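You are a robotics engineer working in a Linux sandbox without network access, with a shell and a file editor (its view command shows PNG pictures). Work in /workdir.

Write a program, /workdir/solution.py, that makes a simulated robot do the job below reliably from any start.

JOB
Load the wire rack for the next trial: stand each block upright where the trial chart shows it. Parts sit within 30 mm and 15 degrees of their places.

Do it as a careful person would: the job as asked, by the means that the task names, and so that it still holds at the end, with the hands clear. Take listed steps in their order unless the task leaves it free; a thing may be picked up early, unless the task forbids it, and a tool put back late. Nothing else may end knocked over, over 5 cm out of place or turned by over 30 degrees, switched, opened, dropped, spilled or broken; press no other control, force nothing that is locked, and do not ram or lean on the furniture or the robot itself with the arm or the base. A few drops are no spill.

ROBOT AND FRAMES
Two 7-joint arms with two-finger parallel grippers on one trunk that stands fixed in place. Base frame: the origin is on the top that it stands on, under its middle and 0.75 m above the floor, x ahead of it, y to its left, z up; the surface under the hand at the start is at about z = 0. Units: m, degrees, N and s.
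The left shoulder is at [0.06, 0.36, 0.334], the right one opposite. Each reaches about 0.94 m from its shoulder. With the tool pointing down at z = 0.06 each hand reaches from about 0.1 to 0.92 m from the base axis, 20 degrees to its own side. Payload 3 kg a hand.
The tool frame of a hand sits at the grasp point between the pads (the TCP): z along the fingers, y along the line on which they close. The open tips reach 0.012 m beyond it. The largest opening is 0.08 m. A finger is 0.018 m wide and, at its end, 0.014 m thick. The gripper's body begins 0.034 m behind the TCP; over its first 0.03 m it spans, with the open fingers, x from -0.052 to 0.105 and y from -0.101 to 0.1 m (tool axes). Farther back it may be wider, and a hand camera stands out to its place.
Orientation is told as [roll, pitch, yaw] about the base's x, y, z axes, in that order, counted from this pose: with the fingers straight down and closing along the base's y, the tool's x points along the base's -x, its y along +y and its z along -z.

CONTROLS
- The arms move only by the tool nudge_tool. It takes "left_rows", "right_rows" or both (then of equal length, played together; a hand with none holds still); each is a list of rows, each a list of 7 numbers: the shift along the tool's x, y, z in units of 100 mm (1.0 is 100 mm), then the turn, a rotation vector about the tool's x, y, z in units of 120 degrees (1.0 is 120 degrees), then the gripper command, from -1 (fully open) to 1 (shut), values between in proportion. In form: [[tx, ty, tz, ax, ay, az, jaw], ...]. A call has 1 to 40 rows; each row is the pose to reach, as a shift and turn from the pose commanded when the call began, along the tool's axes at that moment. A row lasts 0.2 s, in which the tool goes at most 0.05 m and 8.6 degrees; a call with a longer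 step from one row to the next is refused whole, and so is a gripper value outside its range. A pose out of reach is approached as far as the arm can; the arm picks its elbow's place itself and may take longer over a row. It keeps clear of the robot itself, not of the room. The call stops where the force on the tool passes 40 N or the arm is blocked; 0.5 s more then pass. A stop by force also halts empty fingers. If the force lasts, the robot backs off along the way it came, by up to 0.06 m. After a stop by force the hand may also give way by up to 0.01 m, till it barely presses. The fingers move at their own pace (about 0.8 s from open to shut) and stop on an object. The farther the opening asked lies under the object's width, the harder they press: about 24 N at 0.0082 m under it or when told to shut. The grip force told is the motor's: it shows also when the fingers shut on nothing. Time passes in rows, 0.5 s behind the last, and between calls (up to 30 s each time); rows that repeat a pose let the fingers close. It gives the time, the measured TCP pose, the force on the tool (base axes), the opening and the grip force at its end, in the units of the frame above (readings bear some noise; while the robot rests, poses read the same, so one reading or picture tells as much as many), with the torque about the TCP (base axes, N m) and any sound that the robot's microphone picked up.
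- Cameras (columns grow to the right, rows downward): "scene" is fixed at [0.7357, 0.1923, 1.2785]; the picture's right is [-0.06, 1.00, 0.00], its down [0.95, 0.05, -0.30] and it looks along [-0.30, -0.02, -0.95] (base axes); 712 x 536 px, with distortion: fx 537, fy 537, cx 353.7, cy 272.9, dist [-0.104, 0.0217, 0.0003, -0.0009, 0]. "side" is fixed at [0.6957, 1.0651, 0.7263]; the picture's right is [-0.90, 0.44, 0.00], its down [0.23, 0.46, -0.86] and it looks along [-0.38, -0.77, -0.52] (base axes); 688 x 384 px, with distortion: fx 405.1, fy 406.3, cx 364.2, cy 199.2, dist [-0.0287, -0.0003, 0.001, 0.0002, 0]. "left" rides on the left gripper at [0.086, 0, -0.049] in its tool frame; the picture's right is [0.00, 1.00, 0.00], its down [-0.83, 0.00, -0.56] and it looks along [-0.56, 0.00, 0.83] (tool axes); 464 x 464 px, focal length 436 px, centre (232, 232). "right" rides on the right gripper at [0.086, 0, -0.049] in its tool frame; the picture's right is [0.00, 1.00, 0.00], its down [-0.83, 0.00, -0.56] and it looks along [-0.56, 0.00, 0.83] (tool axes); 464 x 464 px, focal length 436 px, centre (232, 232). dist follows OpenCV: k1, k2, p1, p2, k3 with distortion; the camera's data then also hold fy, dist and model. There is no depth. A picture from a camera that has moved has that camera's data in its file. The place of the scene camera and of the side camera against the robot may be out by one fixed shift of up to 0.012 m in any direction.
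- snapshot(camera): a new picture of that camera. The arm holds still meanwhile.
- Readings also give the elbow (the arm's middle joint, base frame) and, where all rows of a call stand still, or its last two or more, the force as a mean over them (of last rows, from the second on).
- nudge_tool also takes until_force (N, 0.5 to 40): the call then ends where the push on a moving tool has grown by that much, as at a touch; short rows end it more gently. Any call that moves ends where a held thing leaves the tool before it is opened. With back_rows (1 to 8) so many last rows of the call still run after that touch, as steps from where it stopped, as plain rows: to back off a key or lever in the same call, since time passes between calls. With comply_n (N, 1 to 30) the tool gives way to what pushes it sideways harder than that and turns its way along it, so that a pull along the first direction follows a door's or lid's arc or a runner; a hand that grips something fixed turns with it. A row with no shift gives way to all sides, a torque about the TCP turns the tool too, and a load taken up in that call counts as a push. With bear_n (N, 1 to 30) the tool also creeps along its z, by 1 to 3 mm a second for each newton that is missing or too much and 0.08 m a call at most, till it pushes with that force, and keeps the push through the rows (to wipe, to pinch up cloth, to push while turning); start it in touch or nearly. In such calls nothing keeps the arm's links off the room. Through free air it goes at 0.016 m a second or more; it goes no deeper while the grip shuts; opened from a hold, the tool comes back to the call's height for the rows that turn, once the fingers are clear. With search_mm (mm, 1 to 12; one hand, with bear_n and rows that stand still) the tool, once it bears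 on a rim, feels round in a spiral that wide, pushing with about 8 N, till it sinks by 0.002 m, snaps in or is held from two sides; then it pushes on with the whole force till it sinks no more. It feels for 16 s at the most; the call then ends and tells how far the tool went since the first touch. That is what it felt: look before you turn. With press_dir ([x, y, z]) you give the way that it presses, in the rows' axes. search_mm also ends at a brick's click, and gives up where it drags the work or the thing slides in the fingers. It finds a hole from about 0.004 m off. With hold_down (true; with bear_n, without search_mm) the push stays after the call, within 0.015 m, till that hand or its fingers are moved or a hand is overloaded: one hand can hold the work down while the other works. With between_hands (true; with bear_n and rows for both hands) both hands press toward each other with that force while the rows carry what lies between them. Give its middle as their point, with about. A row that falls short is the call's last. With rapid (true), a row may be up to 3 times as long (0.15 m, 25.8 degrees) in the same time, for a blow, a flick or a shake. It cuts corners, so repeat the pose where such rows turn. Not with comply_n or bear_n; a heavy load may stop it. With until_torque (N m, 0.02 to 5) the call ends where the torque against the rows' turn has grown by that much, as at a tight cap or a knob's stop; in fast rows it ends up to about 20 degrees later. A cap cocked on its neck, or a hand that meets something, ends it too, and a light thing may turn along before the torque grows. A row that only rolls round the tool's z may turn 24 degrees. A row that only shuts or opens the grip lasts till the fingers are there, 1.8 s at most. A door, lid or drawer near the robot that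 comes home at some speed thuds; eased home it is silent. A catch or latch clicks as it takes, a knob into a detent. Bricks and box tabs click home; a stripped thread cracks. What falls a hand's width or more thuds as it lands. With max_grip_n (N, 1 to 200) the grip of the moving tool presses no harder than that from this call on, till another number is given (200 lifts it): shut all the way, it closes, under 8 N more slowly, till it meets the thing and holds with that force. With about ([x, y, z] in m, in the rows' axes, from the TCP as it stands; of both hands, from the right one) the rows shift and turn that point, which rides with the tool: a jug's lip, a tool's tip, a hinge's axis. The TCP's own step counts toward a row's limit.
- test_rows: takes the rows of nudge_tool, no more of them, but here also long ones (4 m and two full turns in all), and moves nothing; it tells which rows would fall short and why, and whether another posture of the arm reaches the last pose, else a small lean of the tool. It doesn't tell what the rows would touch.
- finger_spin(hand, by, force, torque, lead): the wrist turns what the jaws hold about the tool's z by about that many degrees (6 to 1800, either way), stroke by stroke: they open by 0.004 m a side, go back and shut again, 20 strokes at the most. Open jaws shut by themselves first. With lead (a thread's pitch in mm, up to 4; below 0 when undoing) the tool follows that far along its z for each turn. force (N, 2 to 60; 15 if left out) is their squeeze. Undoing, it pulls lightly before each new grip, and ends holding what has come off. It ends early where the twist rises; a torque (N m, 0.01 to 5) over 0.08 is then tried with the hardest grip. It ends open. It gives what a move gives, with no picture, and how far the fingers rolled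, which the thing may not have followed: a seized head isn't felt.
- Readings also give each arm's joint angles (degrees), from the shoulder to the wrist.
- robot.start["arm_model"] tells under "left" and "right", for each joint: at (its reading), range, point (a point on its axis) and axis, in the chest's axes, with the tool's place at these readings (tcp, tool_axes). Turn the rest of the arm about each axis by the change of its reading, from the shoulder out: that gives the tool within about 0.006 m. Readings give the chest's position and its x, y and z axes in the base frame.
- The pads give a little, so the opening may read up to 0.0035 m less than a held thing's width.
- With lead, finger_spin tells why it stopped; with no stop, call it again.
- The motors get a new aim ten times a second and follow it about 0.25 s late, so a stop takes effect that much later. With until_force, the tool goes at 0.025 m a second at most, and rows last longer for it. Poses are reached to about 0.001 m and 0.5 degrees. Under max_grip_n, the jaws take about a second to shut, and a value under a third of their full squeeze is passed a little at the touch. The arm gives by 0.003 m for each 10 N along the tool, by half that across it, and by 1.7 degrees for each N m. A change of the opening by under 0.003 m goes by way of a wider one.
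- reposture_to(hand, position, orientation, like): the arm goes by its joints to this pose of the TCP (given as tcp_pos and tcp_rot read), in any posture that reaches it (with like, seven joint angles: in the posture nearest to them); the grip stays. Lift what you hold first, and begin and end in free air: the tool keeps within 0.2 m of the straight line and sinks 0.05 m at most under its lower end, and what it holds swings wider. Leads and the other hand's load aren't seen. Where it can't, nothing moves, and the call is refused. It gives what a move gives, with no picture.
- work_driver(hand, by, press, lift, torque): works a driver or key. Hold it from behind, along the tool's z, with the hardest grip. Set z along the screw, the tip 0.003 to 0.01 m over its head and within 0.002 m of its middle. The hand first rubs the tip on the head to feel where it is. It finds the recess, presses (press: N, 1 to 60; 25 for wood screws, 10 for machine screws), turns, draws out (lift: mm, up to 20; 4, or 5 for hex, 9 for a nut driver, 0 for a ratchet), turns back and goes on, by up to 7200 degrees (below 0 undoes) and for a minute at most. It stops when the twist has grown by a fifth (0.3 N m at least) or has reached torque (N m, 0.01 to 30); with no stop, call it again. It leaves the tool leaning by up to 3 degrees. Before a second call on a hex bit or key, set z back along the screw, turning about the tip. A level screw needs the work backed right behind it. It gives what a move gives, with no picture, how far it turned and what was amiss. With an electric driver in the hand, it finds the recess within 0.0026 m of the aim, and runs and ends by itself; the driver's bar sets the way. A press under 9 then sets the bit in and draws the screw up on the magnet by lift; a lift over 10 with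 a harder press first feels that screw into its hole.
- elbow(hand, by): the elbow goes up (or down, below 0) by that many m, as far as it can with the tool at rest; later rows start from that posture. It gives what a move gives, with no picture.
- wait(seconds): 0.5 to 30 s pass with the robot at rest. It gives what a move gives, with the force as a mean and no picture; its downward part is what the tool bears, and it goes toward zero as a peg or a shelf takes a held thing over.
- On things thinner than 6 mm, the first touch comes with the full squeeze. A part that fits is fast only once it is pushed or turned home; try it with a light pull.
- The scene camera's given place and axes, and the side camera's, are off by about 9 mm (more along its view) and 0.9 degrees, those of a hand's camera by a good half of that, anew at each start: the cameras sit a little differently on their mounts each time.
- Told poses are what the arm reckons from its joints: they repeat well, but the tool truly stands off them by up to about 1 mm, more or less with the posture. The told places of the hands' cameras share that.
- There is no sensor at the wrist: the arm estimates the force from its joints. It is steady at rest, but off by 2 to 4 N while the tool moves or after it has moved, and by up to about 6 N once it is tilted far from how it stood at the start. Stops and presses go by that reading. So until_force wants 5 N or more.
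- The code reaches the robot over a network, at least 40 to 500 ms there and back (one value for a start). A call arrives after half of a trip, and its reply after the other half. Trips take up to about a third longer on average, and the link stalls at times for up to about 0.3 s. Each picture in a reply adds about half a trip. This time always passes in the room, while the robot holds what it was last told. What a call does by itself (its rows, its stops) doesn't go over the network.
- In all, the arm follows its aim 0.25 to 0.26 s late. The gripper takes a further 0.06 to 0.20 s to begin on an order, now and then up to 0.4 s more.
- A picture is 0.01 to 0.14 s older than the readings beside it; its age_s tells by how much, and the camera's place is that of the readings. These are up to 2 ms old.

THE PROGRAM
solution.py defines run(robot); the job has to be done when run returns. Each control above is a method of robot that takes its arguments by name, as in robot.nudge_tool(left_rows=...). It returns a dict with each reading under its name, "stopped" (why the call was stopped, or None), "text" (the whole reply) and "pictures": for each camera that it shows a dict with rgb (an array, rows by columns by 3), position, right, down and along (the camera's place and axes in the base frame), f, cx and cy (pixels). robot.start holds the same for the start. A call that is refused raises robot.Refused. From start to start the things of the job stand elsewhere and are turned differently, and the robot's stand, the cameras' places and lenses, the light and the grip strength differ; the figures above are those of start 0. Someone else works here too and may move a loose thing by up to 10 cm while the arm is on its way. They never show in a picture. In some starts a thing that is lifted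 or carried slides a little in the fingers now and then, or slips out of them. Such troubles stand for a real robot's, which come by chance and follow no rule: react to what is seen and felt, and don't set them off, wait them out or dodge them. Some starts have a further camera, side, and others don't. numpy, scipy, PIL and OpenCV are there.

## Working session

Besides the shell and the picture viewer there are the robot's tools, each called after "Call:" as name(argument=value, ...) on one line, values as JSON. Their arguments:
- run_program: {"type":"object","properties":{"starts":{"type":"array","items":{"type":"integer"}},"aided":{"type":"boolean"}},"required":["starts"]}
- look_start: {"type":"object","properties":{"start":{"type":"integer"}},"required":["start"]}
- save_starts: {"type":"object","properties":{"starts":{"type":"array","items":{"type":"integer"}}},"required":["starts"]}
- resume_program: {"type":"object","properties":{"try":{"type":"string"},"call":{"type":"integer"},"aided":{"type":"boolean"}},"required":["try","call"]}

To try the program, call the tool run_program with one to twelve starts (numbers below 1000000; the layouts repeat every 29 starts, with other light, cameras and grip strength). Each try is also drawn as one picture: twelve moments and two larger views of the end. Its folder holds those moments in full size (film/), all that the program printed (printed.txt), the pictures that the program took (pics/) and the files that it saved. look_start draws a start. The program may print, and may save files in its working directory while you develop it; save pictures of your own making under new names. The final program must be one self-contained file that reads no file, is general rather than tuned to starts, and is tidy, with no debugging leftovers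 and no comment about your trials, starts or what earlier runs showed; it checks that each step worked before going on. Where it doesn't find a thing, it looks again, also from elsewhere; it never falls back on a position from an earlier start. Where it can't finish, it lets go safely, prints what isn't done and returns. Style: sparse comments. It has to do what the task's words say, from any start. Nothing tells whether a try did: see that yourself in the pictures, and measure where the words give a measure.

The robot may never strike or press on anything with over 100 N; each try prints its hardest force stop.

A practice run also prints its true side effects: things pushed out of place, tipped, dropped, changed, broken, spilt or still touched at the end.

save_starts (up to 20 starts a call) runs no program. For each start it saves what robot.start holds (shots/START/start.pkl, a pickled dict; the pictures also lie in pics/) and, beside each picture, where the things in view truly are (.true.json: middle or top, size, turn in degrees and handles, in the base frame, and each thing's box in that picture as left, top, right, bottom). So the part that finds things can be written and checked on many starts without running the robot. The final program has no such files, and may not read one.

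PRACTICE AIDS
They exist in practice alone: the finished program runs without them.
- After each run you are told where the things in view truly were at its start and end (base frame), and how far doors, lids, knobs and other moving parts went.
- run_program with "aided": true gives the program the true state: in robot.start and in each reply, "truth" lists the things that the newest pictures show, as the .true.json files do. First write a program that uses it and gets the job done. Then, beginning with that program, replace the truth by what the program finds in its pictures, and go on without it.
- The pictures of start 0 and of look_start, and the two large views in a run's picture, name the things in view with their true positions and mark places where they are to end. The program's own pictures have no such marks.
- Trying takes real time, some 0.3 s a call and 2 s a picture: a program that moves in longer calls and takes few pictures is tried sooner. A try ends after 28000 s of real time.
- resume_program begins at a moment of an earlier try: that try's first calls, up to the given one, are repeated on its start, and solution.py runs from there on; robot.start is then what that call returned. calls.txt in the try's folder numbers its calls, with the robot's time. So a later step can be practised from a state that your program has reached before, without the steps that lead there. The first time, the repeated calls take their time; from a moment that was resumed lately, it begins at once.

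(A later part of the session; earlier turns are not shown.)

```bash
cd /workdir; cat src/h_job.py
```

```text
# ---------------------------------------------------------------- the job

MOST_MOVES, MOST_TRIES = 8, 20
# the opening beyond the block's width, the hand's shift and turn against its faces (the fingers set it straight), price
GRIPS = [(0.022, 0, 0, 0), (0.013, 0, 0, 0.5)]
TIGHT_GRIPS = [(extra, way * aside, way * twist, price) for extra, aside, twist, price in
               ((0.026, 0, 10, 1), (0.02, 0.005, 0, 1), (0.026, -0.004, 10, 2), (0.026, 0, 20, 3)) for way in (1, -1)]
STANDING_LEANS = (0, 25, -25, 57, 45, -55, -70, 70)
LAYING_LEANS = (90, -90, 65, -65, 120, -120, 135, -135, 40, -40, 155, -155)


def grip_pose(block, lean):
    """The tool's pose on a block, leaning by some degrees from the block's top toward its -x side."""
    slant, end = min(abs(lean), 180 - abs(lean)), 1 if abs(lean) <= 90 else -1
    x = np.interp(slant, (0, 25, 55, 60, 90), (0, 0.006, 0.011, 0.012, 0.004)) * -np.sign(lean)
    down = np.interp(slant, (0, 25, 60, 90), (0.022, 0.018, 0.018, 0.045))
    return block.world((x, 0, end * (block.half[2] - down))), block.axes @ turn("y", -lean) @ TOOL_DOWN


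def holding(place, load):
    """The tool's pose at which a load stands in a place."""
    R = place.axes @ load.axes.T
    return place.centre - R @ load.centre, R


class Pick:
    """A grip on one face of a block, and the ways to it."""

    def __init__(self, block, face, goal, opening, price):
        self.block, self.face, self.goal, self.opening, self.price = block, face, goal, opening, price
        self.arm, self.load = goal.mover.arm, goal.mover.load

    def landed(self, place):
        """The block's pose once it is set down in a place."""
        return Block(place.centre, place.axes @ turn("z", -90 * self.face), place.level, self.block.half).settled()


class Drop:
    """A place for a load, and the ways to it."""

    def __init__(self, place, goal, price):
        self.place, self.goal, self.price = place, goal, price
        self.cost = price + goal.effort.min()


def by_cost(transfers):
    return sorted(transfers, key=lambda transfer: transfer[0])[:2]


class Job(Bench):
    def __init__(self, robot):
        super().__init__(robot)
        self.moves, self.tries, self.mishaps, self.false_alarms = Counter(), Counter(), Counter(), Counter()
        self.urgent = set()

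    def shelter(self, block):
        """The share of the ways from a block that should lead backward before they rise."""
        if block.level in self.rack.shelves[1:]:
            return 1
        return 0.5 * (block.level is TABLE and self.rack.distance(block.centre) < 0.07)

    def in_place(self, block):
        shelf = self.rack.shelves[block.slot // 4]
        x, y, _ = shelf.local(block.centre) - (0, SLOT_PITCH * (1.5 - block.slot % 4), 0)
        yaw = angle_between(block.axes[:, 0], shelf.axes[:, 0]) % 90
        return block.level is shelf and block.upright() and np.hypot(x, y) < 0.023 and min(yaw, 90 - yaw) < 11

    def shows_number(self, block, axes):
        """Whether a block in the rack with these axes has its number in front; waived once it has been moved often."""
        x, y, _ = self.rack.axes[:, 0] @ axes
        return block.numbered[round(np.arctan2(y, x) / (np.pi / 2)) % 4] or self.tries[block.slot] >= 3

    # -------- choosing what to move

    def slot_places(self, slot, half):
        """Poses in which a block is in a slot, each with a price. The outer ones leave the hand room at the posts."""
        shelf, across = self.rack.shelves[slot // 4], (1.5 - slot % 4) / 1.5
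        if slot < 4:
            ways = [(SLOT_DEPTH, 0.15, yaw, 0) for yaw in (0, 90, -90)]
        elif abs(across) == 1:
            ways = [(SLOT_DEPTH, 0.141, 5, 0), (SLOT_DEPTH, 0.137, 0, 0.5), (-0.011, 0.137, 0, 2)]
        else:
            ways = [(SLOT_DEPTH, 0.141, 0, 0), (-0.01, 0.141, 0, 1.5), (-0.01, 0.141, 5, 2), (-0.01, 0.141, -5, 2),
                    (SLOT_DEPTH, 0.12, 0, 2.5), (SLOT_DEPTH, 0.165, 0, 2.5)]
        return [(Block(shelf.world((x, y * across, half[2])), shelf.axes @ turn("z", yaw * np.sign(across)), shelf, half),
                 price) for x, y, yaw, price in ways]

    def best_drop(self, mover, places, count=40):
        """The cheapest of some places for a load, or None."""
        best, others = None, [b for b in mover.room.boxes if isinstance(b, Block)]
        for place, price in places:
            if (not best or price + 1.5 < best.cost) and all(gap_between(place, b) > 0.003 for b in others):
                opening = 2 * place.half[:2].max() + 0.01
                goal = station(mover, *holding(place, mover.load), place, opening, self.shelter(place), count=count)
                if goal and (not best or price + goal.effort.min() < best.cost):
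                    best = Drop(place, goal, price)
        return best

    def picks(self, mover, block, grips, faces=range(4)):
        """For each of some faces of a block, the first of some grips that works."""
        for face in faces:
            for extra, aside, twist, price in grips:
                held = block.turned("z", 90 * face)
                opening = min(2 * held.half[1] + extra, OPEN)
                held = Box(held.world((0, aside, 0)), held.axes @ turn("z", twist))
                goal = station(mover, *holding(held, mover.load), block, opening, self.shelter(block), True)
                if goal:
                    yield Pick(block, face, goal, opening, price)
                    break

    def mover_for(self, arm, room, block, lean):
        return Mover(arm, room, block.seen_from(*grip_pose(block, lean)))

    def transfer(self, pick, drop):
        pick.goal.lead_to(drop.goal)
        price = pick.price + drop.price + (pick.arm not in self.busy) + 2 * self.mishaps[pick.block.slot, pick.arm]
        return price + pick.goal.effort.min(), pick, drop

    def slot_drops(self, arm, room, block):
        """Drops that set a block in its slot, one for each lean of the hand."""
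        from_above = block.slot < 4 and block.upright() and self.shelter(block) < 1
        for lean in (0, 25) if from_above else (57, 61, 53):
            drop = self.best_drop(self.mover_for(arm, room, block, lean), self.slot_places(block.slot, block.half))
            if drop:
                yield drop

    def direct(self, block):
        """Transfers of a block straight to its slot, and the drops that can set it there."""
        room, transfers, able = self.room(without=block), [], []
        grips = GRIPS + TIGHT_GRIPS * (block.level is not TABLE)
        for arm in self.arms:
            for drop in self.slot_drops(arm, room, block):
                able.append(drop)
                faces = [k for k in range(4) if self.shows_number(block, drop.place.axes @ turn("z", -90 * k))]
                own = [self.transfer(pick, drop) for pick in self.picks(drop.goal.mover, block, grips, faces)]
                transfers += own
                if any(cost < 9 for cost, _, _ in own):
                    break
        return transfers, sorted(able, key=lambda drop: drop.cost)

    def lanes(self, but):
        """The table in front of the bottom slots that are still to fill."""
        return [self.rack.shelves[2].part((-0.25, y - 0.11, 0), (-0.06, y + 0.11, 0.1))
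                for b in self.blocks if b is not but and b.slot >= 8 and not self.in_place(b)
                for y in [0.094 * (9.5 - b.slot)]]

    def free_spots(self, block, count, lying=False):
        """Random places on the table with room round them, each with a price."""
        middle, lanes, spots = self.rack.centre[1], self.lanes(block), []
        others = self.besides(block) + self.fixed.boxes[:-1]
        awkward = [b for b in self.besides(block) if b.slot in self.urgent or not b.upright()]
        for x, y in RANDOM.uniform((0.14, middle - 0.6), (0.44, min(middle + 0.5, 0.75)), (count, 2)):
            axes = turn("yz", (90, RANDOM.uniform(0, 360)) if lying else (0, RANDOM.uniform(-100, 100)))
            spot = Block((x, y, 0), axes, TABLE, block.half).settled()
            if (min(b.distance(spot.centre) for b in others) > (0.1 if lying else 0.08)
                    and all(b.distance(spot.centre) > 0.16 for b in awkward)):
                in_lanes = sum(gap_between(spot, lane) < 0 for lane in lanes)
                spots.append((spot, 1.5 * in_lanes + 2 * norm(spot.centre - block.centre)))
        return sorted(spots, key=lambda s: s[1])

    def any_picks(self, room, block, leans):
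        picks = []
        for grips in (GRIPS, TIGHT_GRIPS):
            for lean in leans:
                if len(picks) < (3 if block.upright() else 6):
                    picks += [pick for arm in self.arms
                              for pick in self.picks(self.mover_for(arm, room, block, lean), block, grips)]
            if picks:
                break
        return picks

    def stepping_stones(self, room, block, able, lying):
        """Spots on the table, the best first, each with the turn that one of some drops gives a block taken from it."""
        stones = []
        for spot, price in self.free_spots(block, 300, lying):
            for drop in able[:3]:
                mover = Mover(drop.goal.mover.arm, room, drop.goal.mover.load)
                goal = station(mover, *holding(spot, mover.load), spot, OPEN, self.shelter(spot), True, 12)
                if goal:
                    goal.lead_to(drop.goal)
                    stones.append((price + drop.price + goal.effort.min(), spot, drop.place.axes @ spot.axes.T))
                    break
            if not able:
                stones.append((price, spot, None))
            if len(stones) % 10 == 0:
                yield from sorted(stones, key=lambda stone: stone[0])
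                stones = []
        yield from sorted(stones, key=lambda stone: stone[0])

    def staging(self, block, able=(), lying=False):
        """Transfers of a block to a spot on the table, if possible one from which it can go on to its slot."""
        room = self.room(without=block)
        picks = self.any_picks(room, block, LAYING_LEANS if lying else STANDING_LEANS)
        for _, spot, onward in itertools.islice(self.stepping_stones(room, block, able, lying), 20 * bool(picks)):
            transfers = []
            for mover, place in itertools.product({pick.goal.mover for pick in picks},
                                                  [spot.turned("z", a) for a in (0, 90, -90, 180)]):
                fitting = [pick for pick in picks if pick.goal.mover is mover
                           and (lying or not able or self.shows_number(block, onward @ pick.landed(place).axes))]
                drop = fitting and self.best_drop(mover, [(place, 0)], 12)
                transfers += [(pick.price + pick.goal.effort.min() + drop.cost, pick, drop) for pick in fitting if drop]
            if transfers:
                best = {pick.arm: (pick, drop) for _, pick, drop in sorted(transfers, key=lambda t: -t[0])}
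                return [self.transfer(*pair) for pair in best.values()]
        return []

    def clearing(self, block, able):
        """Transfers that take away a neighbour which keeps the hand from a block or from its slot."""
        spot = block.centre if able else self.slot_places(block.slot, block.half)[0][0].centre
        near = sorted((b for b in self.besides(block) if norm((b.centre - spot) * (1, 1, 2)) < 0.22),
                      key=lambda b: norm(b.centre - spot))
        for count in range(len(near) + 1):
            room = Room([b for b in self.besides(block) if b not in near[:count]], base=self.fixed)
            if (self.any_picks(room, block, STANDING_LEANS + LAYING_LEANS * (not block.upright())) if able else
                    any(next(self.slot_drops(arm, room, block), None) for arm in self.arms)):
                self.urgent.add(block.slot)
                for neighbour in reversed(near[:count]):
                    if self.movable(neighbour):
                        yield from by_cost(self.staging(neighbour, self.direct(neighbour)[1]))
                return

    def movable(self, block):
        return self.moves[block.slot] < MOST_MOVES and self.tries[block.slot] < MOST_TRIES

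    def options(self):
        """Possible next transfers, the best first. Blocks that have fallen or are astray in the rack come first."""
        waiting = sorted((b for b in self.blocks if not self.in_place(b) and self.movable(b)),
                         key=lambda b: (b.level is TABLE, b.slot // 4, b.slot % 4 in (1, 2), b.slot))
        strays = [b for b in waiting if b.level is not TABLE or not b.upright() or b.slot in self.urgent]
        for group in (strays, [b for b in waiting if b not in strays]):
            able = {}
            for block in group:
                transfers, able[block] = self.direct(block)
                yield from by_cost(transfers)
            in_way = {b: b.level is not TABLE or not b.upright() or any(gap_between(b, lane) < 0 for lane in self.lanes(b))
                      for b in group}
            for block in sorted(group, key=lambda b: (self.moves[b.slot], not able[b], not in_way[b])):
                if able[block] or in_way[block]:
                    yield from by_cost(self.staging(block, able[block]))
                if not block.upright():
                    yield from by_cost(self.staging(block, able[block], lying=True))
            for block in group:
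                yield from self.clearing(block, able[block])

    # -------- moving a block

    def step(self):
        """Tries one transfer. Returns False if there is none left to try."""
        for _, pick, drop in self.options():
            arm = pick.arm
            self.park(self.body.other(arm))
            pick.goal.mover = Mover(arm, self.room(arm))
            drop.goal.mover = Mover(arm, self.room(arm, pick.block), pick.load)
            fetch = route(pick.goal.mover, self.body.posture(arm), pick.goal)
            carry = fetch and route(drop.goal.mover, fetch.root().q, drop.goal)
            if carry:
                self.carry_out(pick, drop, fetch, carry)
                return True
        return False

    def carry_out(self, pick, drop, fetch, carry):
        """Moves a block. After any trouble it frees the hand and looks again."""
        arm, block = pick.arm, pick.block
        self.busy.add(arm)
        self.tries[block.slot] += 1
        try:
            self.take(pick, fetch)
            self.deliver(pick, drop, carry)
        except Halted as trouble:
            print(f"The block for {slot_name(block.slot)}: {trouble}")
            self.mishaps[block.slot, arm] += 1
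            known = block.centre
            spot = self.body.pose(arm)[0] if self.body.jaw[arm.name] == 1 else known
            self.set_aside(pick)
            self.review([] if self.rack.distance(spot) < 0 else [np.r_[spot[:2], 0.05]])
            unmoved = block in self.blocks and norm(block.centre - known) < 0.004
            self.false_alarms[block.slot] = (self.false_alarms[block.slot] + 1) * unmoved

    def check(self, block, arm):
        """Halts if the hand's camera does not show a block where it should be."""
        views = [self.body.view(arm)]
        seen = self.refit(block, views)
        if (not seen or seems_moved(block, seen, views)) and self.false_alarms[block.slot] < 2:
            raise Halted("it is not seen where it should be")

    def take(self, pick, fetch):
        """Watches a block while reaching for it, and lifts it."""
        body, arm, block = self.body, pick.arm, pick.block
        body.grip(arm, pick.opening)
        P, R = body.travel(pick.goal, fetch)
        try:
            for leg, options in ((slice(-2, 7, -1), {}), (slice(7, None, -1), {"until_force": 10})):
                self.check(block, arm)
                body.move(arm, P[leg], R[leg], 0.02, **options)
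            body.grip(arm, 0)
            self.blocks.remove(block)
            if not body.holds(arm):
                body.grip(arm, pick.opening)
                raise Halted("the fingers missed it")
            self.dev('shut', arm)
        finally:
            body.back_out(arm, P, R)

    def deliver(self, pick, drop, carry=None):
        body, arm, block, place = self.body, pick.arm, pick.block, drop.place
        P, R = body.travel(drop.goal, carry)
        self.dev('carried', arm)
        try:
            body.move(arm, P[:9:-1], R[:9:-1], 0.02)
            self.lower(arm, P[9::-1], R[9::-1], place.level.axes[:, 2])
            block.put(pick.landed(place))
            block.level = place.level
            self.blocks.append(block)
            self.moves[block.slot] += 1
            self.false_alarms[block.slot] = 0
        finally:
            body.back_out(arm, P, R)
        self.check(block, arm)

    def lower(self, arm, P, R, up):
        """Takes a load along the last of its way till it stands, and lets go."""
        with suppress(Halted):
            self.body.move(arm, [*P[:-1], P[-1] + 0.008 * up], R, 0.02, until_force=10)
            self.body.move(arm, [P[-1] - 0.007 * up], R[-1:], 0.0012, until_force=6)
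        miss = self.body.pose(arm)[0] - P[-1]
        self.dev('down', arm, miss @ up)
        if not self.body.holds(arm):
            raise Halted("it has left the hand")
        if miss @ up > 0.02 or norm(np.cross(miss, up)) > 0.006:
            raise Halted("something is in its way")
        self.body.grip(arm, self.body.gap(arm) + 0.012)

    def set_aside(self, pick):
        """Stands or lays a block that is still in the hand on the table."""
        arm = pick.arm
        for lying in (False, False, True) * 2:
            if self.body.holds(arm):
                spots = [(spot.turned("z", a), price) for spot, price in self.free_spots(pick.block, 150, lying)[:25]
                         for a in (0, 180)]
                drop = self.best_drop(Mover(arm, self.room(arm), pick.load), spots, 12)
                with suppress(Halted):
                    drop and self.deliver(pick, drop)
        if self.body.holds(arm):
            p, R = self.body.pose(arm)
            with suppress(Halted):
                self.body.move(arm, [p * (1, 1, 0)], [R], 0.005, until_force=8)
            self.body.grip(arm, OPEN)
            with suppress(Halted):
                self.body.move(arm, [p], [R], 0.02)
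        self.body.grip(arm, OPEN)

    def dev(self, tag, arm, *a):
        pass

    def unfilled(self):
        return sorted(set(range(len(TILES))) - {b.slot for b in self.blocks if self.in_place(b)})

    def work(self):
        """Fills the rack, and looks it over till it is right. Returns what is not done."""
        if not self.survey():
            return ["the rack or the chart was not found, so no block was moved"]
        if not self.complete():
            self.review()
        idle_rounds = 0
        while self.unfilled() and idle_rounds < 3:
            before = self.tries.total()
            while self.step():
                pass
            self.review()
            idle_rounds += self.tries.total() == before
        return [f"{slot_name(slot)} is not filled as the chart shows" for slot in self.unfilled()]


def slot_name(slot):
    return f"place {slot % 4 + 1} of the {('top', 'middle', 'bottom')[slot // 4]} shelf"


def run(robot):
    job = Job(robot)
    undone = job.work()
    for arm in job.arms:
        job.park(arm)
    print("Not done: " + "; ".join(undone) if undone else "All blocks stand where the chart shows them.")
```

```bash
cd /workdir; cat src/d_rack.py src/d_read.py
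```

```text
# ---------------------------------------------------------------- the rack and the chart

# Measures of the rack in its own frame: x to the back, y to the robot's left, z up the posts.
RACK_MIDDLE, RACK_LEAN = 0.24, 3.9
FLOORS = (0.177, -0.029, -0.234)
FRONT, BACK, POST, RAIL, WALL = -0.063, 0.064, 0.25, 0.229, 0.063
SLOT_DEPTH, SLOT_PITCH = -0.003, 0.1
# Measures of the chart from the middle of its tiles: x to its right, y up the card, z out of it.
CHART_MIDDLE, CHART_LEAN = 0.1105, 30
TILES = np.array([(0.062 * (column - 1.5), 0.0847 * (1 - row), 0) for row in range(3) for column in range(4)])
TILE_HALF = np.array([0.0185, 0.0215, 0])


class Rack(Box):
    # ends, radius and weight of the rods that show best; the two posts come first
    RODS = ([((-0.0604, s * POST, -0.235), (-0.0604, s * POST, 0.24), 0.004, 1.5) for s in (-1, 1)]
            + [((FRONT, -POST, z - 0.003), (FRONT, POST, z - 0.003), 0.0015, 1) for z in FLOORS]
            + [((BACK, -0.2, z + WALL), (BACK, 0.2, z + WALL), 0.0025, 0.7) for z in FLOORS])

    def __init__(self, x, y, yaw):
        super().__init__((x, y, RACK_MIDDLE), turn("yz", (RACK_LEAN, yaw)), (BACK, POST, RACK_MIDDLE))
        self.place = np.array([x, y, yaw])
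        self.shelves = [Box(self.world((0, 0, z)), self.axes) for z in FLOORS]

    def boxes(self):
        parts = [self.part((-0.065, s * (POST - 0.004), -0.244), (-0.056, s * (POST + 0.004), 0.244)) for s in (-1, 1)]
        for shelf in self.shelves:
            parts += [shelf.part((FRONT - 0.002, -POST, -0.005), (FRONT + 0.002, POST, 0)),
                      shelf.part((FRONT, -RAIL, -0.003), (BACK, RAIL, 0)),
                      shelf.part((BACK - 0.007, -RAIL, 0), (BACK + 0.003, RAIL, WALL + 0.003))]
            parts += [shelf.part((FRONT, s * (RAIL - 0.003), WALL - 0.004), (BACK, s * POST, WALL + 0.004)) for s in (-1, 1)]
        return parts

    def furniture(self):
        """The monitors behind and beside the rack, with room to spare."""
        floor = Box((*self.centre[:2], 0), turn("z", self.place[2]))
        return [floor.part((0.185, -0.26, 0.1), (0.4, 0.38, 0.54)), floor.part((0.14, -0.08, 0), (0.4, 0.2, 0.1)),
                floor.part((-0.55, 0.66, 0), (0.15, 0.95, 0.58))]


class Chart(Box):
    RODS = ([(tile + TILE_HALF * (s, -1, 0), tile + TILE_HALF * (s, 1, 0), 0, 0.3) for tile in TILES for s in (-1, 1)]
            + [((-0.14, y, 0), (0.14, y, 0), 0.0015, 1) for y in TILES[::4, 1] - 0.0235]
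            + [((x, -0.11, 0), (x, 0.085, 0), 0.0015, 1) for x in (-0.1445, 0.1445)])

    def __init__(self, x, y, yaw):
        super().__init__((x, y, CHART_MIDDLE), turn("xz", (90 - CHART_LEAN, yaw)))
        self.place = np.array([x, y, yaw])

    def boxes(self):
        floor = Box((*self.centre[:2], 0), turn("z", self.place[2]))
        return [self.part((-0.222, -0.125, -0.05), (0.168, 0.165, 0.004)), floor.part((-0.222, 0, 0), (0.168, 0.13, 0.13))]


class RodFinder:
    """Scores the places of a thing by how well its straight parts lie along the edges of some pictures."""

    def __init__(self, kind, views, blur, known=()):
        self.kind, self.views, self.known = kind, views, known
        self.layers = Outliner(views, blur, known).layers
        self.ends = np.array([rod[:2] for rod in kind.RODS])
        self.radii, self.weights = np.array([rod[2:] for rod in kind.RODS]).T

    def score(self, ends, radii, marks=12):
        """The summed fit of each rod, and the amount of it in view."""
        run = ends[..., 1:, :] - ends[..., :1, :]
        points = ends[..., :1, :] + np.linspace(0.03, 0.97, marks)[:, None] * run
        total, shown = 0, 0
        for view, grain, depth_map in self.layers:
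            pixels, depth = view.project(points)
            normal = unit(view.project(points + 0.002 * run)[0] - pixels)[..., ::-1] * (1, -1)
            across = normal * (radii[..., None] * view.focal[0] / np.maximum(depth, 0.05))[..., None]
            g = (view.sample(grain, pixels + across) + view.sample(grain, pixels - across)) / 2
            seen = view.open_at(pixels, depth, depth_map)
            nx, ny = normal[..., 0], normal[..., 1]
            total = total + (seen * (g[..., 0] * (nx * nx - ny * ny) + g[..., 1] * 2 * nx * ny)).mean(-1)
            shown = shown + seen.mean(-1)
        return total, shown

    def fit(self, places):
        total, shown = self.score(np.array([self.kind(*place).world(self.ends) for place in places]), self.radii)
        return total @ self.weights / (shown @ self.weights + 1)

    def settle(self, place, steps):
        for step in steps:
            places = place + grid_points((-1, -1, -1), (2, 2, 2), 1) * (step, step, 250 * step)
            scores = self.fit(places)
            place = places[scores.argmax()]
        return place, scores.max()

    def best(self, places, steps=(0.004, 0.004, 0.002)):
        """The thing at the best of some rough places, and its score."""
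        place, _ = max((self.settle(place, steps) for place in places), key=lambda found: found[1])
        fine = RodFinder(self.kind, self.views, 0.7, self.known)
        place, score = fine.settle(place, (0.002, 0.001, 0.001, 0.0005, 0.0005))
        return self.kind(*place), score


def find_rack(views):
    """Looks for two posts at the right distance, then fits the whole rack. Returns it with its score."""
    finder = RodFinder(Rack, views, 1.8)
    spots = grid_points((0.34, -0.6), (0.66, 0.95), 0.005)
    post = Rack(0, 0, 0).world(finder.ends[0]) + (0.0604, POST, 0)
    total, shown = finder.score(post + np.pad(spots, ((0, 0), (0, 1)))[:, None], finder.radii[:1], 10)
    merit, posts = total / (shown + 0.5), []
    for _ in range(60):
        posts.append(spots[merit.argmax()])
        merit[norm(spots - posts[-1]) < 0.012] = -1
    places = np.array([(*(post + turn("z", yaw)[:2, :2] @ (0.0604, side * POST)), yaw)
                       for post in posts for side in (-1, 1) for yaw in range(-16, 17, 2)])
    return finder.best(places[np.argsort(-finder.fit(places))[:8]])


def find_chart(views):
    """Looks for three rows of dark or coloured tiles on a pale card. Returns the chart with its score."""
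    step, shape = 0.005, (180, 400)
    spots = np.indices(shape).reshape(2, -1).T * step + (0.1, -1)
    heights = Chart(0, 0, 0).world(TILES[::4])[:, 2]
    total, count = np.zeros((2, 3, len(spots)))
    for view in views:
        darkest = cv2.erode(view.log.min(-1), np.ones((5, 5)))
        dye = np.clip(np.percentile(darkest, 75) - darkest - 0.4, 0, 0.8)
        for row, z in enumerate(heights):
            pixels, depth = view.project(np.column_stack([spots, np.full(len(spots), z)]))
            seen = view.open_at(pixels, depth)
            total[row] += seen * dye[view.index(pixels)]
            count[row] += seen
    dyed = (total / (count + 0.3)).reshape(3, *shape)
    yaws, scores = np.arange(-180, 180, 3), []
    for yaw in yaws:
        cells = Chart(0, 0, yaw).world(TILES[:, None] + [(0, 0, 0), (-0.031, 0, 0), (0.031, 0, 0)])[..., :2] / step
        on, left, right = ([np.roll(dyed[i // 4], -cell, (0, 1)) for i, cell in enumerate(part)]
                           for part in cells.round().astype(int).swapaxes(0, 1))
        scores.append(np.clip(on - np.maximum(left, right), -0.1, 0.4).sum(0).ravel())
    merit, turns, places = np.max(scores, 0), yaws[np.argmax(scores, 0)], []
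    for _ in range(8):
        places.append(np.r_[spots[merit.argmax()], turns[merit.argmax()]])
        merit[norm(spots - places[-1][:2]) < 0.03] = -9
    return RodFinder(Chart, views, 1.8).best(places, (0.005, 0.004, 0.003, 0.002))


# ---------------------------------------------------------------- reading colours and numbers

SHARP_ENOUGH = 0.9
NUMBER_LIKE = 0.55
SELDOM_INVERTED = 0.12


class Panel:
    """A flat field with a mark on it, and the sharpest picture of it so far (a pixel to the millimetre)."""

    def __init__(self, width, height):
        x, y = np.meshgrid(np.arange(-width, width, 0.0005), np.arange(height, -height, -0.0005))
        self.points = np.dstack([x, y, 0 * x])
        self.sharpness, self.image = 0, None

    def sharpness_from(self, frame, eyes, focal, others):
        """Pixels to the millimetre that a camera would get."""
        seen = frame.local(eyes)
        free = in_sight(eyes[..., None, :], frame.world(self.points[::12, ::12].reshape(-1, 3)), others).all(-1)
        return free * np.maximum(focal * seen[..., 2] / dot(seen, seen) / 1000, 0)

    def study(self, frame, view, others):
        eye, focal = view.pose()[0], view.focal[0]
        sharpness = self.sharpness_from(frame, eye, focal, ())
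        if sharpness > self.sharpness and self.sharpness_from(frame, eye, focal, others):
            pixels, depth = view.project(frame.world(self.points))
            if view.open_at(pixels, depth).all():
                self.sharpness, self.image = sharpness, cv2.pyrDown(view.sample(view.rgb, pixels))


def side_frames(block):
    """A frame on each long side of a block, the first on its -x side."""
    return [Box(side.world((-side.half[0], 0, 0)), side.axes @ turn("xz", (90, -90)))
            for side in (block.turned("z", 90 * k) for k in range(4))]


def tint(panels):
    """The colour of a surface, with little weight on its lightness and gloss."""
    rgb = np.median([np.percentile(p.image.reshape(-1, 3), 35, axis=0) for p in panels if p.sharpness], 0)
    return np.r_[(rgb - rgb.mean()) / (rgb.mean() + 15), 0.25 * np.log(rgb.max() + 15)]


def flap_sign(strips):
    """Above 0 where strips along a block's sides show the thin seam of its lid near their upper end."""
    total = 0
    for strip in strips:
        if strip.sharpness > 0.8:
            profile = np.log(strip.image.mean((1, 2)) + 15)
            line = np.minimum(profile[:-4], profile[4:]) - profile[2:-2]
            total += np.clip(line[2:14].max() - line[-14:-2].max(), -0.02, 0.02) * strip.sharpness
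    return np.clip(2 * total, -0.08, 0.08)


def strokes(ink, sign):
    """The direction and strength of the dark (sign 1) or light (-1) lines in a picture."""
    ink = sign * cv2.GaussianBlur(ink.astype(np.float32), (0, 0), 0.9)
    xx, yy, xy = (cv2.Sobel(ink, cv2.CV_32F, *d) for d in ((2, 0), (0, 2), (1, 1)))
    lopsided = np.hypot(xx - yy, 2 * xy) + 1e-9
    field = np.dstack([xx - yy, 2 * xy, lopsided]) * np.clip((xx + yy) / lopsided, 0, 1)[..., None]
    return cv2.GaussianBlur(field, (0, 0), 1.5)


class Label:
    """What a tile of the chart asks for: a colour and, unless it bears a word, a number."""
    SIZE = (24, 40)

    def __init__(self, tile):
        self.tint = tint([tile])
        self.colourful = norm(self.tint[:3]) > 0.25
        ink = norm(tile.image - np.median(tile.image, (0, 1)))
        _, parts, stats, middles = cv2.connectedComponentsWithStats((ink > np.percentile(ink, 95) / 2).astype(np.uint8))
        inner = (stats[:, 4] >= 4) & (norm(middles - np.array(ink.shape[::-1]) / 2) < 12.5)
        glyph = (inner[parts] & (parts > 0)).astype(np.uint8)
        x, y, w, h = cv2.boundingRect(glyph)
        glyph = cv2.GaussianBlur(np.pad(glyph[y:y + h, x:x + w], 24).astype(np.float32), (0, 0), 1.6)
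        self.shapes = []
        for wide, tall in itertools.product((0.7, 0.9), (0.85, 1, 1.2, 1.4)) if w < 1.3 * h else ():
            sized = cv2.resize(glyph, None, fx=wide, fy=tall)
            self.shapes.append(strokes(cv2.getRectSubPix(sized, self.SIZE, np.array(sized.shape[::-1]) / 2), -1))

    def match(self, side, flipped=False):
        """How much like the number the mark on a block's side is, and that mark's strokes."""
        if not self.shapes or side.sharpness < 0.5:
            return (0 if self.shapes else NUMBER_LIKE), None
        image = np.rot90(side.image, 2 * flipped).astype(np.uint8)
        ink = ((image + 25.0) / (cv2.medianBlur(image, 7) + 25.0)).mean(-1)
        found = []
        for field, shape in itertools.product((strokes(ink, 1), strokes(ink, -1)), self.shapes):
            _, score, _, (x, y) = cv2.minMaxLoc(cv2.matchTemplate(field, shape, cv2.TM_CCOEFF_NORMED))
            found.append((score, field[y:y + self.SIZE[1], x:x + self.SIZE[0]]))
        return max(found, key=lambda f: f[0])

    def likeness(self, sides, flipped=False):
        return np.array([self.match(side, flipped)[0] for side in sides])

    def both_ways(self, block):
        """The likeness of a block's number, read as it is and upside down."""
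        return self.likeness(block.sides).max(), self.likeness(block.sides, True).max() - SELDOM_INVERTED * block.upright()

    def mismatch(self, block):
        colour = self.tint - tint(block.sides)
        return colour @ colour - max(self.both_ways(block))

    def fits(self, block):
        """A colourless block has to show its number very clearly, since the table looks much like it."""
        return self.mismatch(block) < (-0.35 if self.colourful else -0.78)

    def adopt(self, block):
        """Notes which end of its block is the top and which sides bear the number, and learns how the block looks."""
        as_is, reversed_ = self.both_ways(block)
        flipped = reversed_ > as_is + flap_sign(block.strips)
        if flipped:
            block.put(block.turned("x", 180))
            block.sides = [block.sides[-k] for k in range(4)]
        self.tint = tint(block.sides)
        score, shape = max((self.match(side, flipped) for side in block.sides), key=lambda f: f[0])
        if score > NUMBER_LIKE:
            self.shapes = [shape]
            seen = self.likeness(block.sides, flipped) > NUMBER_LIKE
            blank = ~seen & [side.sharpness >= SHARP_ENOUGH for side in block.sides]
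            block.numbered = ~blank if blank.sum() == 1 else seen
```

```bash
cd /workdir; cat src/e_plan.py src/f_body.py
```

```text
# ---------------------------------------------------------------- planning moves

FREE_EASE = 1.5
ON_TRACK = 0.06


class Room:
    """What an arm has to keep clear of: boxes, and a grid of the distances to them and to the other arm."""
    LOW, STEP, SHAPE, FAR = np.array([-0.4, -1.0, -0.025]), 0.0125, (112, 168, 84), 0.13

    def __init__(self, boxes, balls=(), base=None):
        self.boxes = list(boxes) + (base.boxes if base else [span((-2, -2, -1), (2, 2, 0))])
        self.ticks = [low + self.STEP * np.arange(n) for low, n in zip(self.LOW, self.SHAPE)]
        self.grid = np.array(base.grid if base else np.broadcast_to(np.minimum(self.ticks[2], self.FAR), self.SHAPE),
                             np.float32)
        for box, radius in [(b, 0) for b in boxes] + [(Box(c, half=(0, 0, 0)), r) for c, r in balls]:
            reach = abs(box.axes) @ box.half + radius + self.FAR
            cells = tuple(slice(*np.searchsorted(t, (c - r, c + r))) for t, c, r in zip(self.ticks, box.centre, reach))
            x, y, z = np.ix_(*((t[k] - c).astype(np.float32) for t, k, c in zip(self.ticks, cells, box.centre)))
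            square = sum(np.maximum(abs(a * x + b * y + c * z) - h, 0) ** 2
                         for (a, b, c), h in zip(box.axes.T.tolist(), box.half.tolist()))
            np.minimum(self.grid[cells], np.sqrt(square) - radius, out=self.grid[cells])

    def distance(self, points):
        cells = ((points - self.LOW) / self.STEP).reshape(-1, 3).T
        return map_coordinates(self.grid, cells, order=1, mode="nearest").reshape(points.shape[:-1])


class Mover:
    """An arm in a room, with or without a load (a box in the tool's frame)."""

    def __init__(self, arm, room, load=None):
        self.arm, self.room, self.load = arm, room, load
        self.hand = arm.hand_balls
        if load is not None:
            centres = load.world(CORNERS * (0.011, 0.011, 0.033))
            self.hand = np.vstack([self.hand, np.column_stack([np.vstack([centres, load.centre]), [0.027] * 8 + [0.038]])])

    def ease(self, q, with_hand=True):
        """How much room each posture has, in units of the least that is needed."""
        origins, axes = self.arm.frames(q)
        links = self.arm.balls(origins, axes)
        hand = origins[..., 7, None, :] + self.hand[:, :3] @ inverse(axes[..., 7, :, :])
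        spare = (self.room.distance(links[..., 3:, :]) - BALL_RADII[3:]).min(-1)
        if with_hand:
            spare = np.minimum(spare, (self.room.distance(hand) - self.hand[:, 3]).min(-1))
        near, far = links[..., :SHOULDER_BALLS, :], np.concatenate([links[..., WRIST_BALLS:, :], hand], -2)
        apart = np.sqrt(abs(dot(near, near)[..., None] + dot(far, far)[..., None, :] - 2 * near @ inverse(far)))
        own = (apart - BALL_RADII[:SHOULDER_BALLS, None] - np.r_[BALL_RADII[WRIST_BALLS:], self.hand[:, 3]]).min((-1, -2))
        return np.minimum(np.minimum(spare / 0.011, own / 0.015), self.arm.slack(q) / np.radians(6))

    def ease_along(self, q, P, R):
        """The least ease of the links on tool paths whose gaps round the hand are known, and the last postures."""
        track, jumps = self.arm.follow(q, P, R)
        return np.where(jumps.any(1), 0, self.ease(track, False).min(1)), track[:, -1]


def strain(ease):
    return 4 / np.maximum(ease, 0.1) ** 2


class Goal:
    """Tool paths that lead from free air to where the work is, and the postures from which they succeed."""

    def __init__(self, mover, P, R, costs=None, most=700):
        """P and R run from the work outward."""
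        self.mover, self.P, self.R = mover, P, R
        self.costs = np.zeros(len(P)) if costs is None else costs
        shared = P.shape[1] > 1
        first = mover.arm.postures(P[0, 0], R[0, 0]) if shared and len(P) else None
        found = [first if shared else mover.arm.postures(p[0], r[0], 24) for p, r in zip(P, R)]
        q = np.vstack(found + [np.zeros((0, 7))])
        which = np.repeat(np.arange(len(P)), [len(f) for f in found])
        keep = RANDOM.permutation(np.flatnonzero(mover.ease(q, False) >= 1))[:most]
        q, which = q[keep], which[keep]
        ease, q = mover.ease_along(q, P[which], R[which])
        ease = np.where(mover.ease(q) >= FREE_EASE + 0.1, ease, 0)
        good = ease >= 1.05
        self.q, self.which = q[good], which[good]
        self.onward, self.tree = None, None
        self.effort = self.price(self.q, self.which, ease[good])

    def price(self, q, which, ease):
        low_elbow = 3 * np.maximum(0.5 - self.mover.arm.elbow_height(q), 0)
        return strain(ease) + self.costs[which] + low_elbow + self.way_on(q)

    def way_on(self, q):
        if self.onward is None:
            return 0
        return (1.5 * norm(q[:, None] - self.onward.q) + self.onward.effort).min(1)

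    def lead_to(self, goal):
        """Prefers the postures that are close to those of the next goal."""
        self.onward = goal
        self.effort = self.effort + self.way_on(self.q)

    def __bool__(self):
        return len(self.q) > 0


# The least and most that a hand has gone at three points of its way from a block:
# back, aside, up, share of the lean taken back, swing
UPWARD = np.array([[(0, 0, 0.045, 0, 0), (-0.01, -0.01, 0.085, 0, -8), (-0.03, -0.05, 0.13, 0, -25)],
                   [(0.004, 0, 0.05, 0.15, 0), (0.04, 0.01, 0.12, 0.7, 8), (0.1, 0.05, 0.19, 1.1, 25)]])
BACKWARD = np.array([[(0.06, 0, 0.016, 0, 0), (0.10, -0.07, 0.02, 0, -15), (0.11, -0.14, 0.03, 0.1, -35)],
                     [(0.07, 0, 0.03, 0.35, 0), (0.15, 0.07, 0.08, 0.9, 15), (0.19, 0.14, 0.17, 1.1, 35)]])


def ways_out(p, R, up, shelter, count):
    """Random tool paths away from a grip pose. The share `shelter` of them first go backward, as from under a shelf."""
    side = unit(R[:, 1] - (R[:, 1] @ up) * up)
    back = np.cross(up, side)
    lean = np.degrees(np.arctan2(-R[:, 2] @ back, -R[:, 2] @ up))
    if lean < -10:
        side, back, lean = -side, -back, -lean
    low, high = np.where(RANDOM.random((count, 1, 1)) < shelter, BACKWARD[:, None], UPWARD[:, None])
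    shares = np.clip(RANDOM.random((count, 1, 5)) + RANDOM.normal(0, 0.15, (count, 3, 5)), 0, 1)
    keys = np.concatenate([np.tile([[0] * 5, [0, 0, 0.014, 0, 0]], (count, 1, 1)), low + shares * (high - low)], 1)
    knots, steps = [0, 1, 6, 11, 16], np.arange(17)
    keys = np.array([np.interp(steps, knots, row) for row in np.eye(5)]).T @ keys
    swing, untilt = np.radians(keys[..., 4:]), np.radians(keys[..., 3:4] * lean)
    return p + keys[..., :3] @ np.array([back, side, up]), from_rotvec(swing * up) @ from_rotvec(untilt * side) @ R


def hand_room(mover, P, R, block, opening):
    """For paths from a block outward, the room round the hand, empty and loaded, in units of what is needed."""
    needed = np.interp(np.arange(P.shape[1]), [0, 3, 12], [0.004, 0.005, 0.014])
    boxes = [b for b in mover.room.boxes if b.distance(block.centre) < 0.45]
    hand = mover.arm.hand(opening)
    gaps = swept_gaps(hand, P, R, boxes)
    brushes = swept_gaps(hand, P, R, [block], 0.01).min(1) < 0.0025
    if P.shape[1] > 1:
        lifted = mover.load.carried(P[0, 1], R[0, 1])
        neighbours = [b for b in boxes if gap_between(b, lifted) < 0.011]
        others = [b for b in boxes if b not in neighbours]
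        gaps[:, 1:] = np.minimum(gaps[:, 1:], swept_gaps([mover.load], P[:, 1:], R[:, 1:], others))
        for neighbour in neighbours:
            beside = swept_gaps([mover.load], P, R, [neighbour])
            brushes |= beside.min(1) < np.minimum(beside[:, 0] - 0.002, 0.005)
    return np.where(brushes, 0, (gaps / needed).min(1))


def station(mover, p, R, block, opening, shelter, watch=False, count=40):
    """The ways to and from a grip pose on a resting block. With `watch`, they begin with the block in view."""
    if R[2, 2] > 0.1 or hand_room(mover, p[None, None], R[None, None], block, opening)[0] < 1:
        return None
    if not (mover.ease(mover.arm.postures(p, R), False) > 1.05).any():
        return None
    P, Rs = ways_out(p, R, block.level.axes[:, 2], shelter, 5 * count)
    eye = P[:, -1] + Rs[:, -1] @ CAMERA_AT
    off = angle_between(block.centre - eye, Rs[:, -1] @ CAMERA_AXES[:, 2])
    outer = P[:, -1, None] + mover.hand[:, :3] @ inverse(Rs[:, -1])
    free = (mover.room.distance(outer) - mover.hand[:, 3]).min(1) > 0.018
    keep = np.flatnonzero(free & (off < (15 if watch else 180)))[:count]
    if not len(keep):
        return None
    P, Rs, off = P[keep], Rs[keep], off[keep]
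    room = hand_room(mover, P, Rs, block, opening)
    good = room >= 1
    costs = strain(room) / 2 + 2 * norm(P[:, -1] - p) + 0.3 * (off > 18)
    return Goal(mover, P[good], Rs[good], costs[good], 18 * count) or None


class Node:
    """A posture in a tree of moves. Its track leads from its parent to it; `aim` is a node of the other tree."""

    def __init__(self, q, parent=None, track=None, cost=0.0, swivel=False, aim=None, which=None):
        self.q, self.parent, self.track, self.cost, self.swivel, self.aim = q, parent, track, cost, swivel, aim
        self.which = parent.which if parent else which
        self.tries = 0

    def root(self):
        return self.parent.root() if self.parent else self


def reach_out(mover, parents, targets, aims):
    """Leads the tool the way of straight joint moves toward some postures, as far as it can go."""
    arm, starts = mover.arm, np.array([n.q for n in parents])
    P, R = arm.tool(starts[:, None] + np.linspace(0, 1, 9)[:, None] * (targets - starts)[:, None])
    turns = norm(to_rotvec(inverse(R[:, :-1]) @ R[:, 1:])).max(1)
    counts = np.ceil(np.max([norm(np.diff(P, axis=1)).max(1) * 8 / 0.04, turns * 8 / 0.125,
                             abs(targets - starts).max(1) / 0.13], 0) + 1e-6).astype(int)
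    tracks = np.repeat(starts[:, None], counts.max() + 1, 1)
    prices, done, live = np.zeros(tracks.shape[:2]), np.zeros(len(starts), int), np.arange(len(starts))
    at, at_first = P[:, 0], mover.ease(starts)
    for t in range(1, counts.max() + 1):
        p, R = arm.tool(starts[live] + (t / counts[live])[:, None] * (targets - starts)[live])
        before = tracks[live, t - 1]
        q = arm.step(arm.step(before, p, R), p, R)
        ease = mover.ease(q)
        tilt = 0 if mover.load is None else 1 - R[:, 2] @ mover.load.axes[:, 2]
        low = 8 * np.maximum(0.24 - p[:, 2], 0)
        prices[live, t] = (norm(q - before) + 3 * norm(p - at[live])) * (0.6 + strain(ease) + tilt + low)
        fine = (ease >= np.minimum(FREE_EASE, at_first[live] + 0.1 * (t - 2))) & (abs(q - before).max(1) < 0.22)
        live = live[fine]
        at[live], tracks[live, t], done[live] = p[fine], q[fine], t
        live = live[counts[live] > t]
        if not len(live):
            break
    whole = done == counts
    return [Node(track[n], parent, track[:n + 1], parent.cost + 0.3 + price[:n + 1].sum(), aim=aim if ok else None)
            for parent, track, price, n, ok, aim in zip(parents, tracks, prices, done - 2 * ~whole, whole, aims)
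            if ok or n > 2]


def swivel(mover, parents):
    """Swings the elbow up and down with the tool at rest. Returns the nodes along each swing."""
    arm = mover.arm
    parents = [n for n in parents for _ in (1, -1)]
    way, track = np.tile([1, -1], len(parents) // 2), [np.array([n.q for n in parents])]
    p, R = arm.tool(track[0])
    start = height = arm.elbow_height(track[0])
    live, swings = np.ones(len(parents), bool), [[] for _ in parents]
    while live.any() and len(track) < 32:
        q = track[-1]
        rise = (arm.elbow_height(q[:, None] + 1e-3 * np.eye(7)) - height[:, None]) / 1e-3
        q = arm.step(q + 0.08 * unit(arm.step(q, p, R, unit(rise) * way[:, None]) - arm.step(q, p, R)), p, R)
        height, before = arm.elbow_height(q), height
        ease, slope = mover.ease(q), (height - before) * way / 0.08
        live &= (ease >= FREE_EASE) & (slope > 0.012)
        track.append(q)
        for i in np.flatnonzero(live & (abs(height - start) > 0.006)):
            cost = parents[i].cost + 0.7 + 0.05 * len(track) + 0.02 / slope[i]
            swings[i].append(Node(q[i], parents[i], np.array([track[0][i], q[i]]), cost, True, parents[i].aim))
    return swings


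def draw_by(costs, spread):
    """An index along the last axis, the cheaper the likelier."""
    return (RANDOM.gumbel(size=costs.shape) - costs / spread).argmax(-1)


def detours(arm, starts, aims, spread):
    """Random postures on the way to some aims, many of them with the hand raised."""
    count = len(starts)
    q = starts + RANDOM.uniform(0, 0.7, (count, 1)) * (aims - starts)
    q += RANDOM.normal(0, 1, (count, 7)) * RANDOM.uniform(0.1, spread, (count, 1))
    lift = np.outer(RANDOM.random(count) < 0.6, 0.04 * UP)
    for _ in range(3):
        p, R = arm.tool(q)
        q = arm.step(q, p + lift, R)
    return np.clip(q, arm.low + (0.25, 0.25, 0.25, 0.12, 0.25, 0.2, 0.25), arm.high - 0.25)


def leads_in(mover, goal, q, node, least):
    """Whether the moves from a node into a goal keep their room when they begin at the posture q."""
    while node.parent:
        if node.swivel:
            q = node.parent.q
        else:
            planned = node.track[None, -2::-1]
            track, jumps = mover.arm.follow(q[None], *mover.arm.tool(planned))
            if jumps.any() or (mover.ease(track) < np.minimum(mover.ease(planned) - 0.3, least + 0.2)).any():
                return False
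            q = track[0, -1]
        node = node.parent
    return mover.ease_along(q[None], goal.P[[node.which], ::-1], goal.R[[node.which], ::-1])[0][0] >= least


def route(mover, q, goal, laps=30, width=64):
    """Grows trees of moves from a posture and from a goal till they meet.

    Returns a node at that posture whose parents lead into the goal, or None."""
    arm = mover.arm
    goal.tree = goal.tree or [Node(q, cost=c, which=k) for q, c, k in zip(goal.q, goal.effort, goal.which)]
    start, best, best_cost, spare_laps = Node(q), None, np.inf, 3
    (p, R), (P, Rs) = arm.tool(q), arm.tool(np.array([n.q for n in goal.tree]))
    here = np.flatnonzero((norm(P - p) < 0.005) & (abs(Rs - R).max((1, 2)) < 0.03))
    start.aim = min((goal.tree[i] for i in here), key=lambda n: norm(n.q - q), default=None)
    ahead = [start]
    for lap in range(laps):
        forward = lap % 2 == 0
        mine, theirs = (ahead, goal.tree) if forward else (goal.tree, ahead)
        (own, own_costs), (other, other_costs) = (
            (np.array([n.q for n in tree]), np.array([n.cost + 0.4 * n.tries for n in tree])) for tree in (mine, theirs))
        to_go = 2.5 * np.sqrt(abs(dot(own, own)[:, None] + dot(other, other) - 2 * own @ other.T)) + other_costs
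        picks = draw_by(np.tile(own_costs + to_go.min(1), (width, 1)), 0.6 + 0.03 * lap)
        aims = draw_by(to_go[picks], 0.5 + 0.02 * lap)
        stray = RANDOM.random(width) < 0.5
        targets = np.where(stray[:, None], detours(arm, own[picks], other[aims], 0.45 + 0.02 * lap), other[aims])
        new = reach_out(mover, [mine[i] for i in picks], targets, [None if s else theirs[i] for s, i in zip(stray, aims)])
        for i in set(picks):
            mine[i].tries += 1
        met = [n for n in new + [start] * (lap == 0) if n.aim]
        closest = sorted(met, key=lambda n: n.cost + n.aim.cost + norm(n.q - n.aim.q))[:10]
        swings = swivel(mover, [n for n in closest + [mine[i] for i in set(picks[:4])] if not n.swivel] or [mine[0]])
        met += [n for swing in swings for n in swing if n.aim]
        mine += new + [n for swing in swings for n in swing[3::5]]
        pairs = [(n, n.aim) if forward else (n.aim, n) for n in met if abs(n.q - n.aim.q).max() < ON_TRACK]
        ends = [n for n in met if forward and not n.aim.parent]
        if ends:
            which, there = np.array([n.aim.which for n in ends]), np.array([n.q for n in ends])
            ease = mover.ease_along(there, goal.P[which, ::-1], goal.R[which, ::-1])[0]
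            efforts = goal.price(there, which, ease)
            pairs += [(n, Node(n.q, cost=c, which=k)) for n, c, k, e in zip(ends, efforts, which, ease) if e >= 1.05]
        pairs = sorted((pair for pair in pairs if pair[0].root() is start), key=lambda pair: pair[0].cost + pair[1].cost)
        for node, chain in pairs[:6]:
            if node.cost + chain.cost < best_cost and leads_in(mover, goal, node.q, chain, 1):
                best, best_cost = (node, chain), node.cost + chain.cost
        spare_laps -= best is not None
        if spare_laps < 0 or best and start.aim:
            break
    if best is None:
        return None
    node, chain = best
    goal.tree.append(chain)
    while node.parent:
        chain = Node(node.parent.q, chain, node.track[::-1], chain.cost + node.cost - node.parent.cost, node.swivel)
        goal.tree.append(chain)
        node = node.parent
    return chain


# ---------------------------------------------------------------- driving the robot

class Halted(Exception):
    """A move or a step of the work ended before it was done."""


class Body:
    def __init__(self, robot):
        self.robot, self.state = robot, robot.start
        self.arms = {name: Arm(name, robot.start) for name in SIDES}
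        self.mounts = {name: np.zeros(6) for name in SIDES}
        self.jaw = dict.fromkeys(SIDES, -1.0)

    def other(self, arm):
        return self.arms[SIDES[arm.name == "left"]]

    def posture(self, arm):
        return arm.posture(self.state[arm.name + "_joint angles"])

    def pose(self, arm):
        return np.array(self.state[arm.name + "_tcp_pos"]), turn("xyz", self.state[arm.name + "_tcp_rot"]) @ TOOL_DOWN

    def gap(self, arm):
        return self.state[arm.name + "_finger_gap"]

    def balls(self, arm, hand=True):
        p, R = self.pose(arm)
        balls = list(zip(arm.balls(*arm.frames(self.posture(arm))), BALL_RADII))
        return balls + list(zip(p + arm.hand_balls[:, :3] @ R.T, arm.hand_balls[:, 3])) * hand

    def command(self, control, **arguments):
        try:
            self.state = getattr(self.robot, control)(**arguments)
        except self.robot.Refused as refusal:
            raise Halted(str(refusal)) from refusal

    def move(self, arm, P, R, pace=0.045, **options):
        """Takes the tool through some poses, by at most `pace` metres a row."""
        poses = [self.pose(arm)]
        for p1, R1 in zip(P, R):
            p0, R0 = poses[-1]
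            twist = to_rotvec(R0.T @ R1)
            count = int(max(norm(p1 - p0) / pace, norm(twist) / min(0.14, 5 * pace))) + 1
            poses += [(p0 + t * (p1 - p0), R0 @ from_rotvec(t * twist)) for t in np.arange(1, count + 1) / count]
        for first in range(1, len(poses), 38):
            p0, R0 = self.pose(arm)
            rows = [[*((p - p0) @ R0 * 10).tolist(), *(np.degrees(to_rotvec(R0.T @ r)) / 120).tolist(), self.jaw[arm.name]]
                    for p, r in poses[first:first + 38]]
            self.command("nudge_tool", **{arm.name + "_rows": rows}, **options)
            if self.state["stopped"] or norm(self.pose(arm)[0] - poses[first:first + 38][-1][0]) > 0.006:
                raise Halted(self.state["stopped"] or "the arm fell short")

    def back_out(self, arm, P, R):
        """Follows a path to its outer end, from wherever on it the tool is."""
        for _ in range(3):
            ahead = min(norm(P - self.pose(arm)[0]).argmin() + 1, len(P) - 1)
            with suppress(Halted):
                return self.move(arm, P[ahead:], R[ahead:], 0.02)

    def grip(self, arm, opening):
        jaw = float(1 - 2 * np.clip(opening / OPEN, 0, 1))
        if jaw != self.jaw[arm.name]:
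            self.jaw[arm.name] = jaw
            self.command("nudge_tool", **{arm.name + "_rows": [[0, 0, 0, 0, 0, 0, jaw]] * 2})

    def holds(self, arm):
        return self.jaw[arm.name] == 1 and abs(self.gap(arm) - 2 * BLOCK_HALF[0]) < 0.011

    def swivel(self, arm, q):
        by = float(arm.elbow_height(q) - arm.elbow_height(self.posture(arm)))
        self.command("elbow", hand=arm.name, by=by + 0.004 * float(np.sign(by)))

    def view(self, arm):
        picture = self.robot.snapshot(camera=arm.name)["pictures"][arm.name]
        balls, boxes = [], []
        for a in self.arms.values():
            balls += self.balls(a, hand=False)
            boxes += [b.carried(*self.pose(a)) for b in a.hand(self.gap(a))] + a.column
        return View(arm.name, picture, self.mounts[arm.name], balls, boxes)

    def travel(self, goal, node=None):
        """Brings the tool to the outer end of one of a goal's paths, and returns that path."""
        mover, arm, shortfalls = goal.mover, goal.mover.arm, 0
        for _ in range(24):
            if mover.load and not self.holds(arm):
                raise Halted("it has left the hand")
            q = self.posture(arm)
            if not node or not leads_in(mover, goal, q, node, 0.75):
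                node = route(mover, q, goal) or route(mover, q, goal)
            if not node:
                break
            if not node.parent:
                return goal.P[node.which], goal.R[node.which]
            try:
                if node.swivel:
                    self.swivel(arm, node.parent.q)
                else:
                    self.move(arm, *arm.tool(node.track[-2::-1]))
                node = node.parent
            except Halted:
                node, goal.tree, shortfalls = None, None, shortfalls + 1
                if self.state["stopped"] or shortfalls > 2:
                    raise
        raise Halted("no way found")
```

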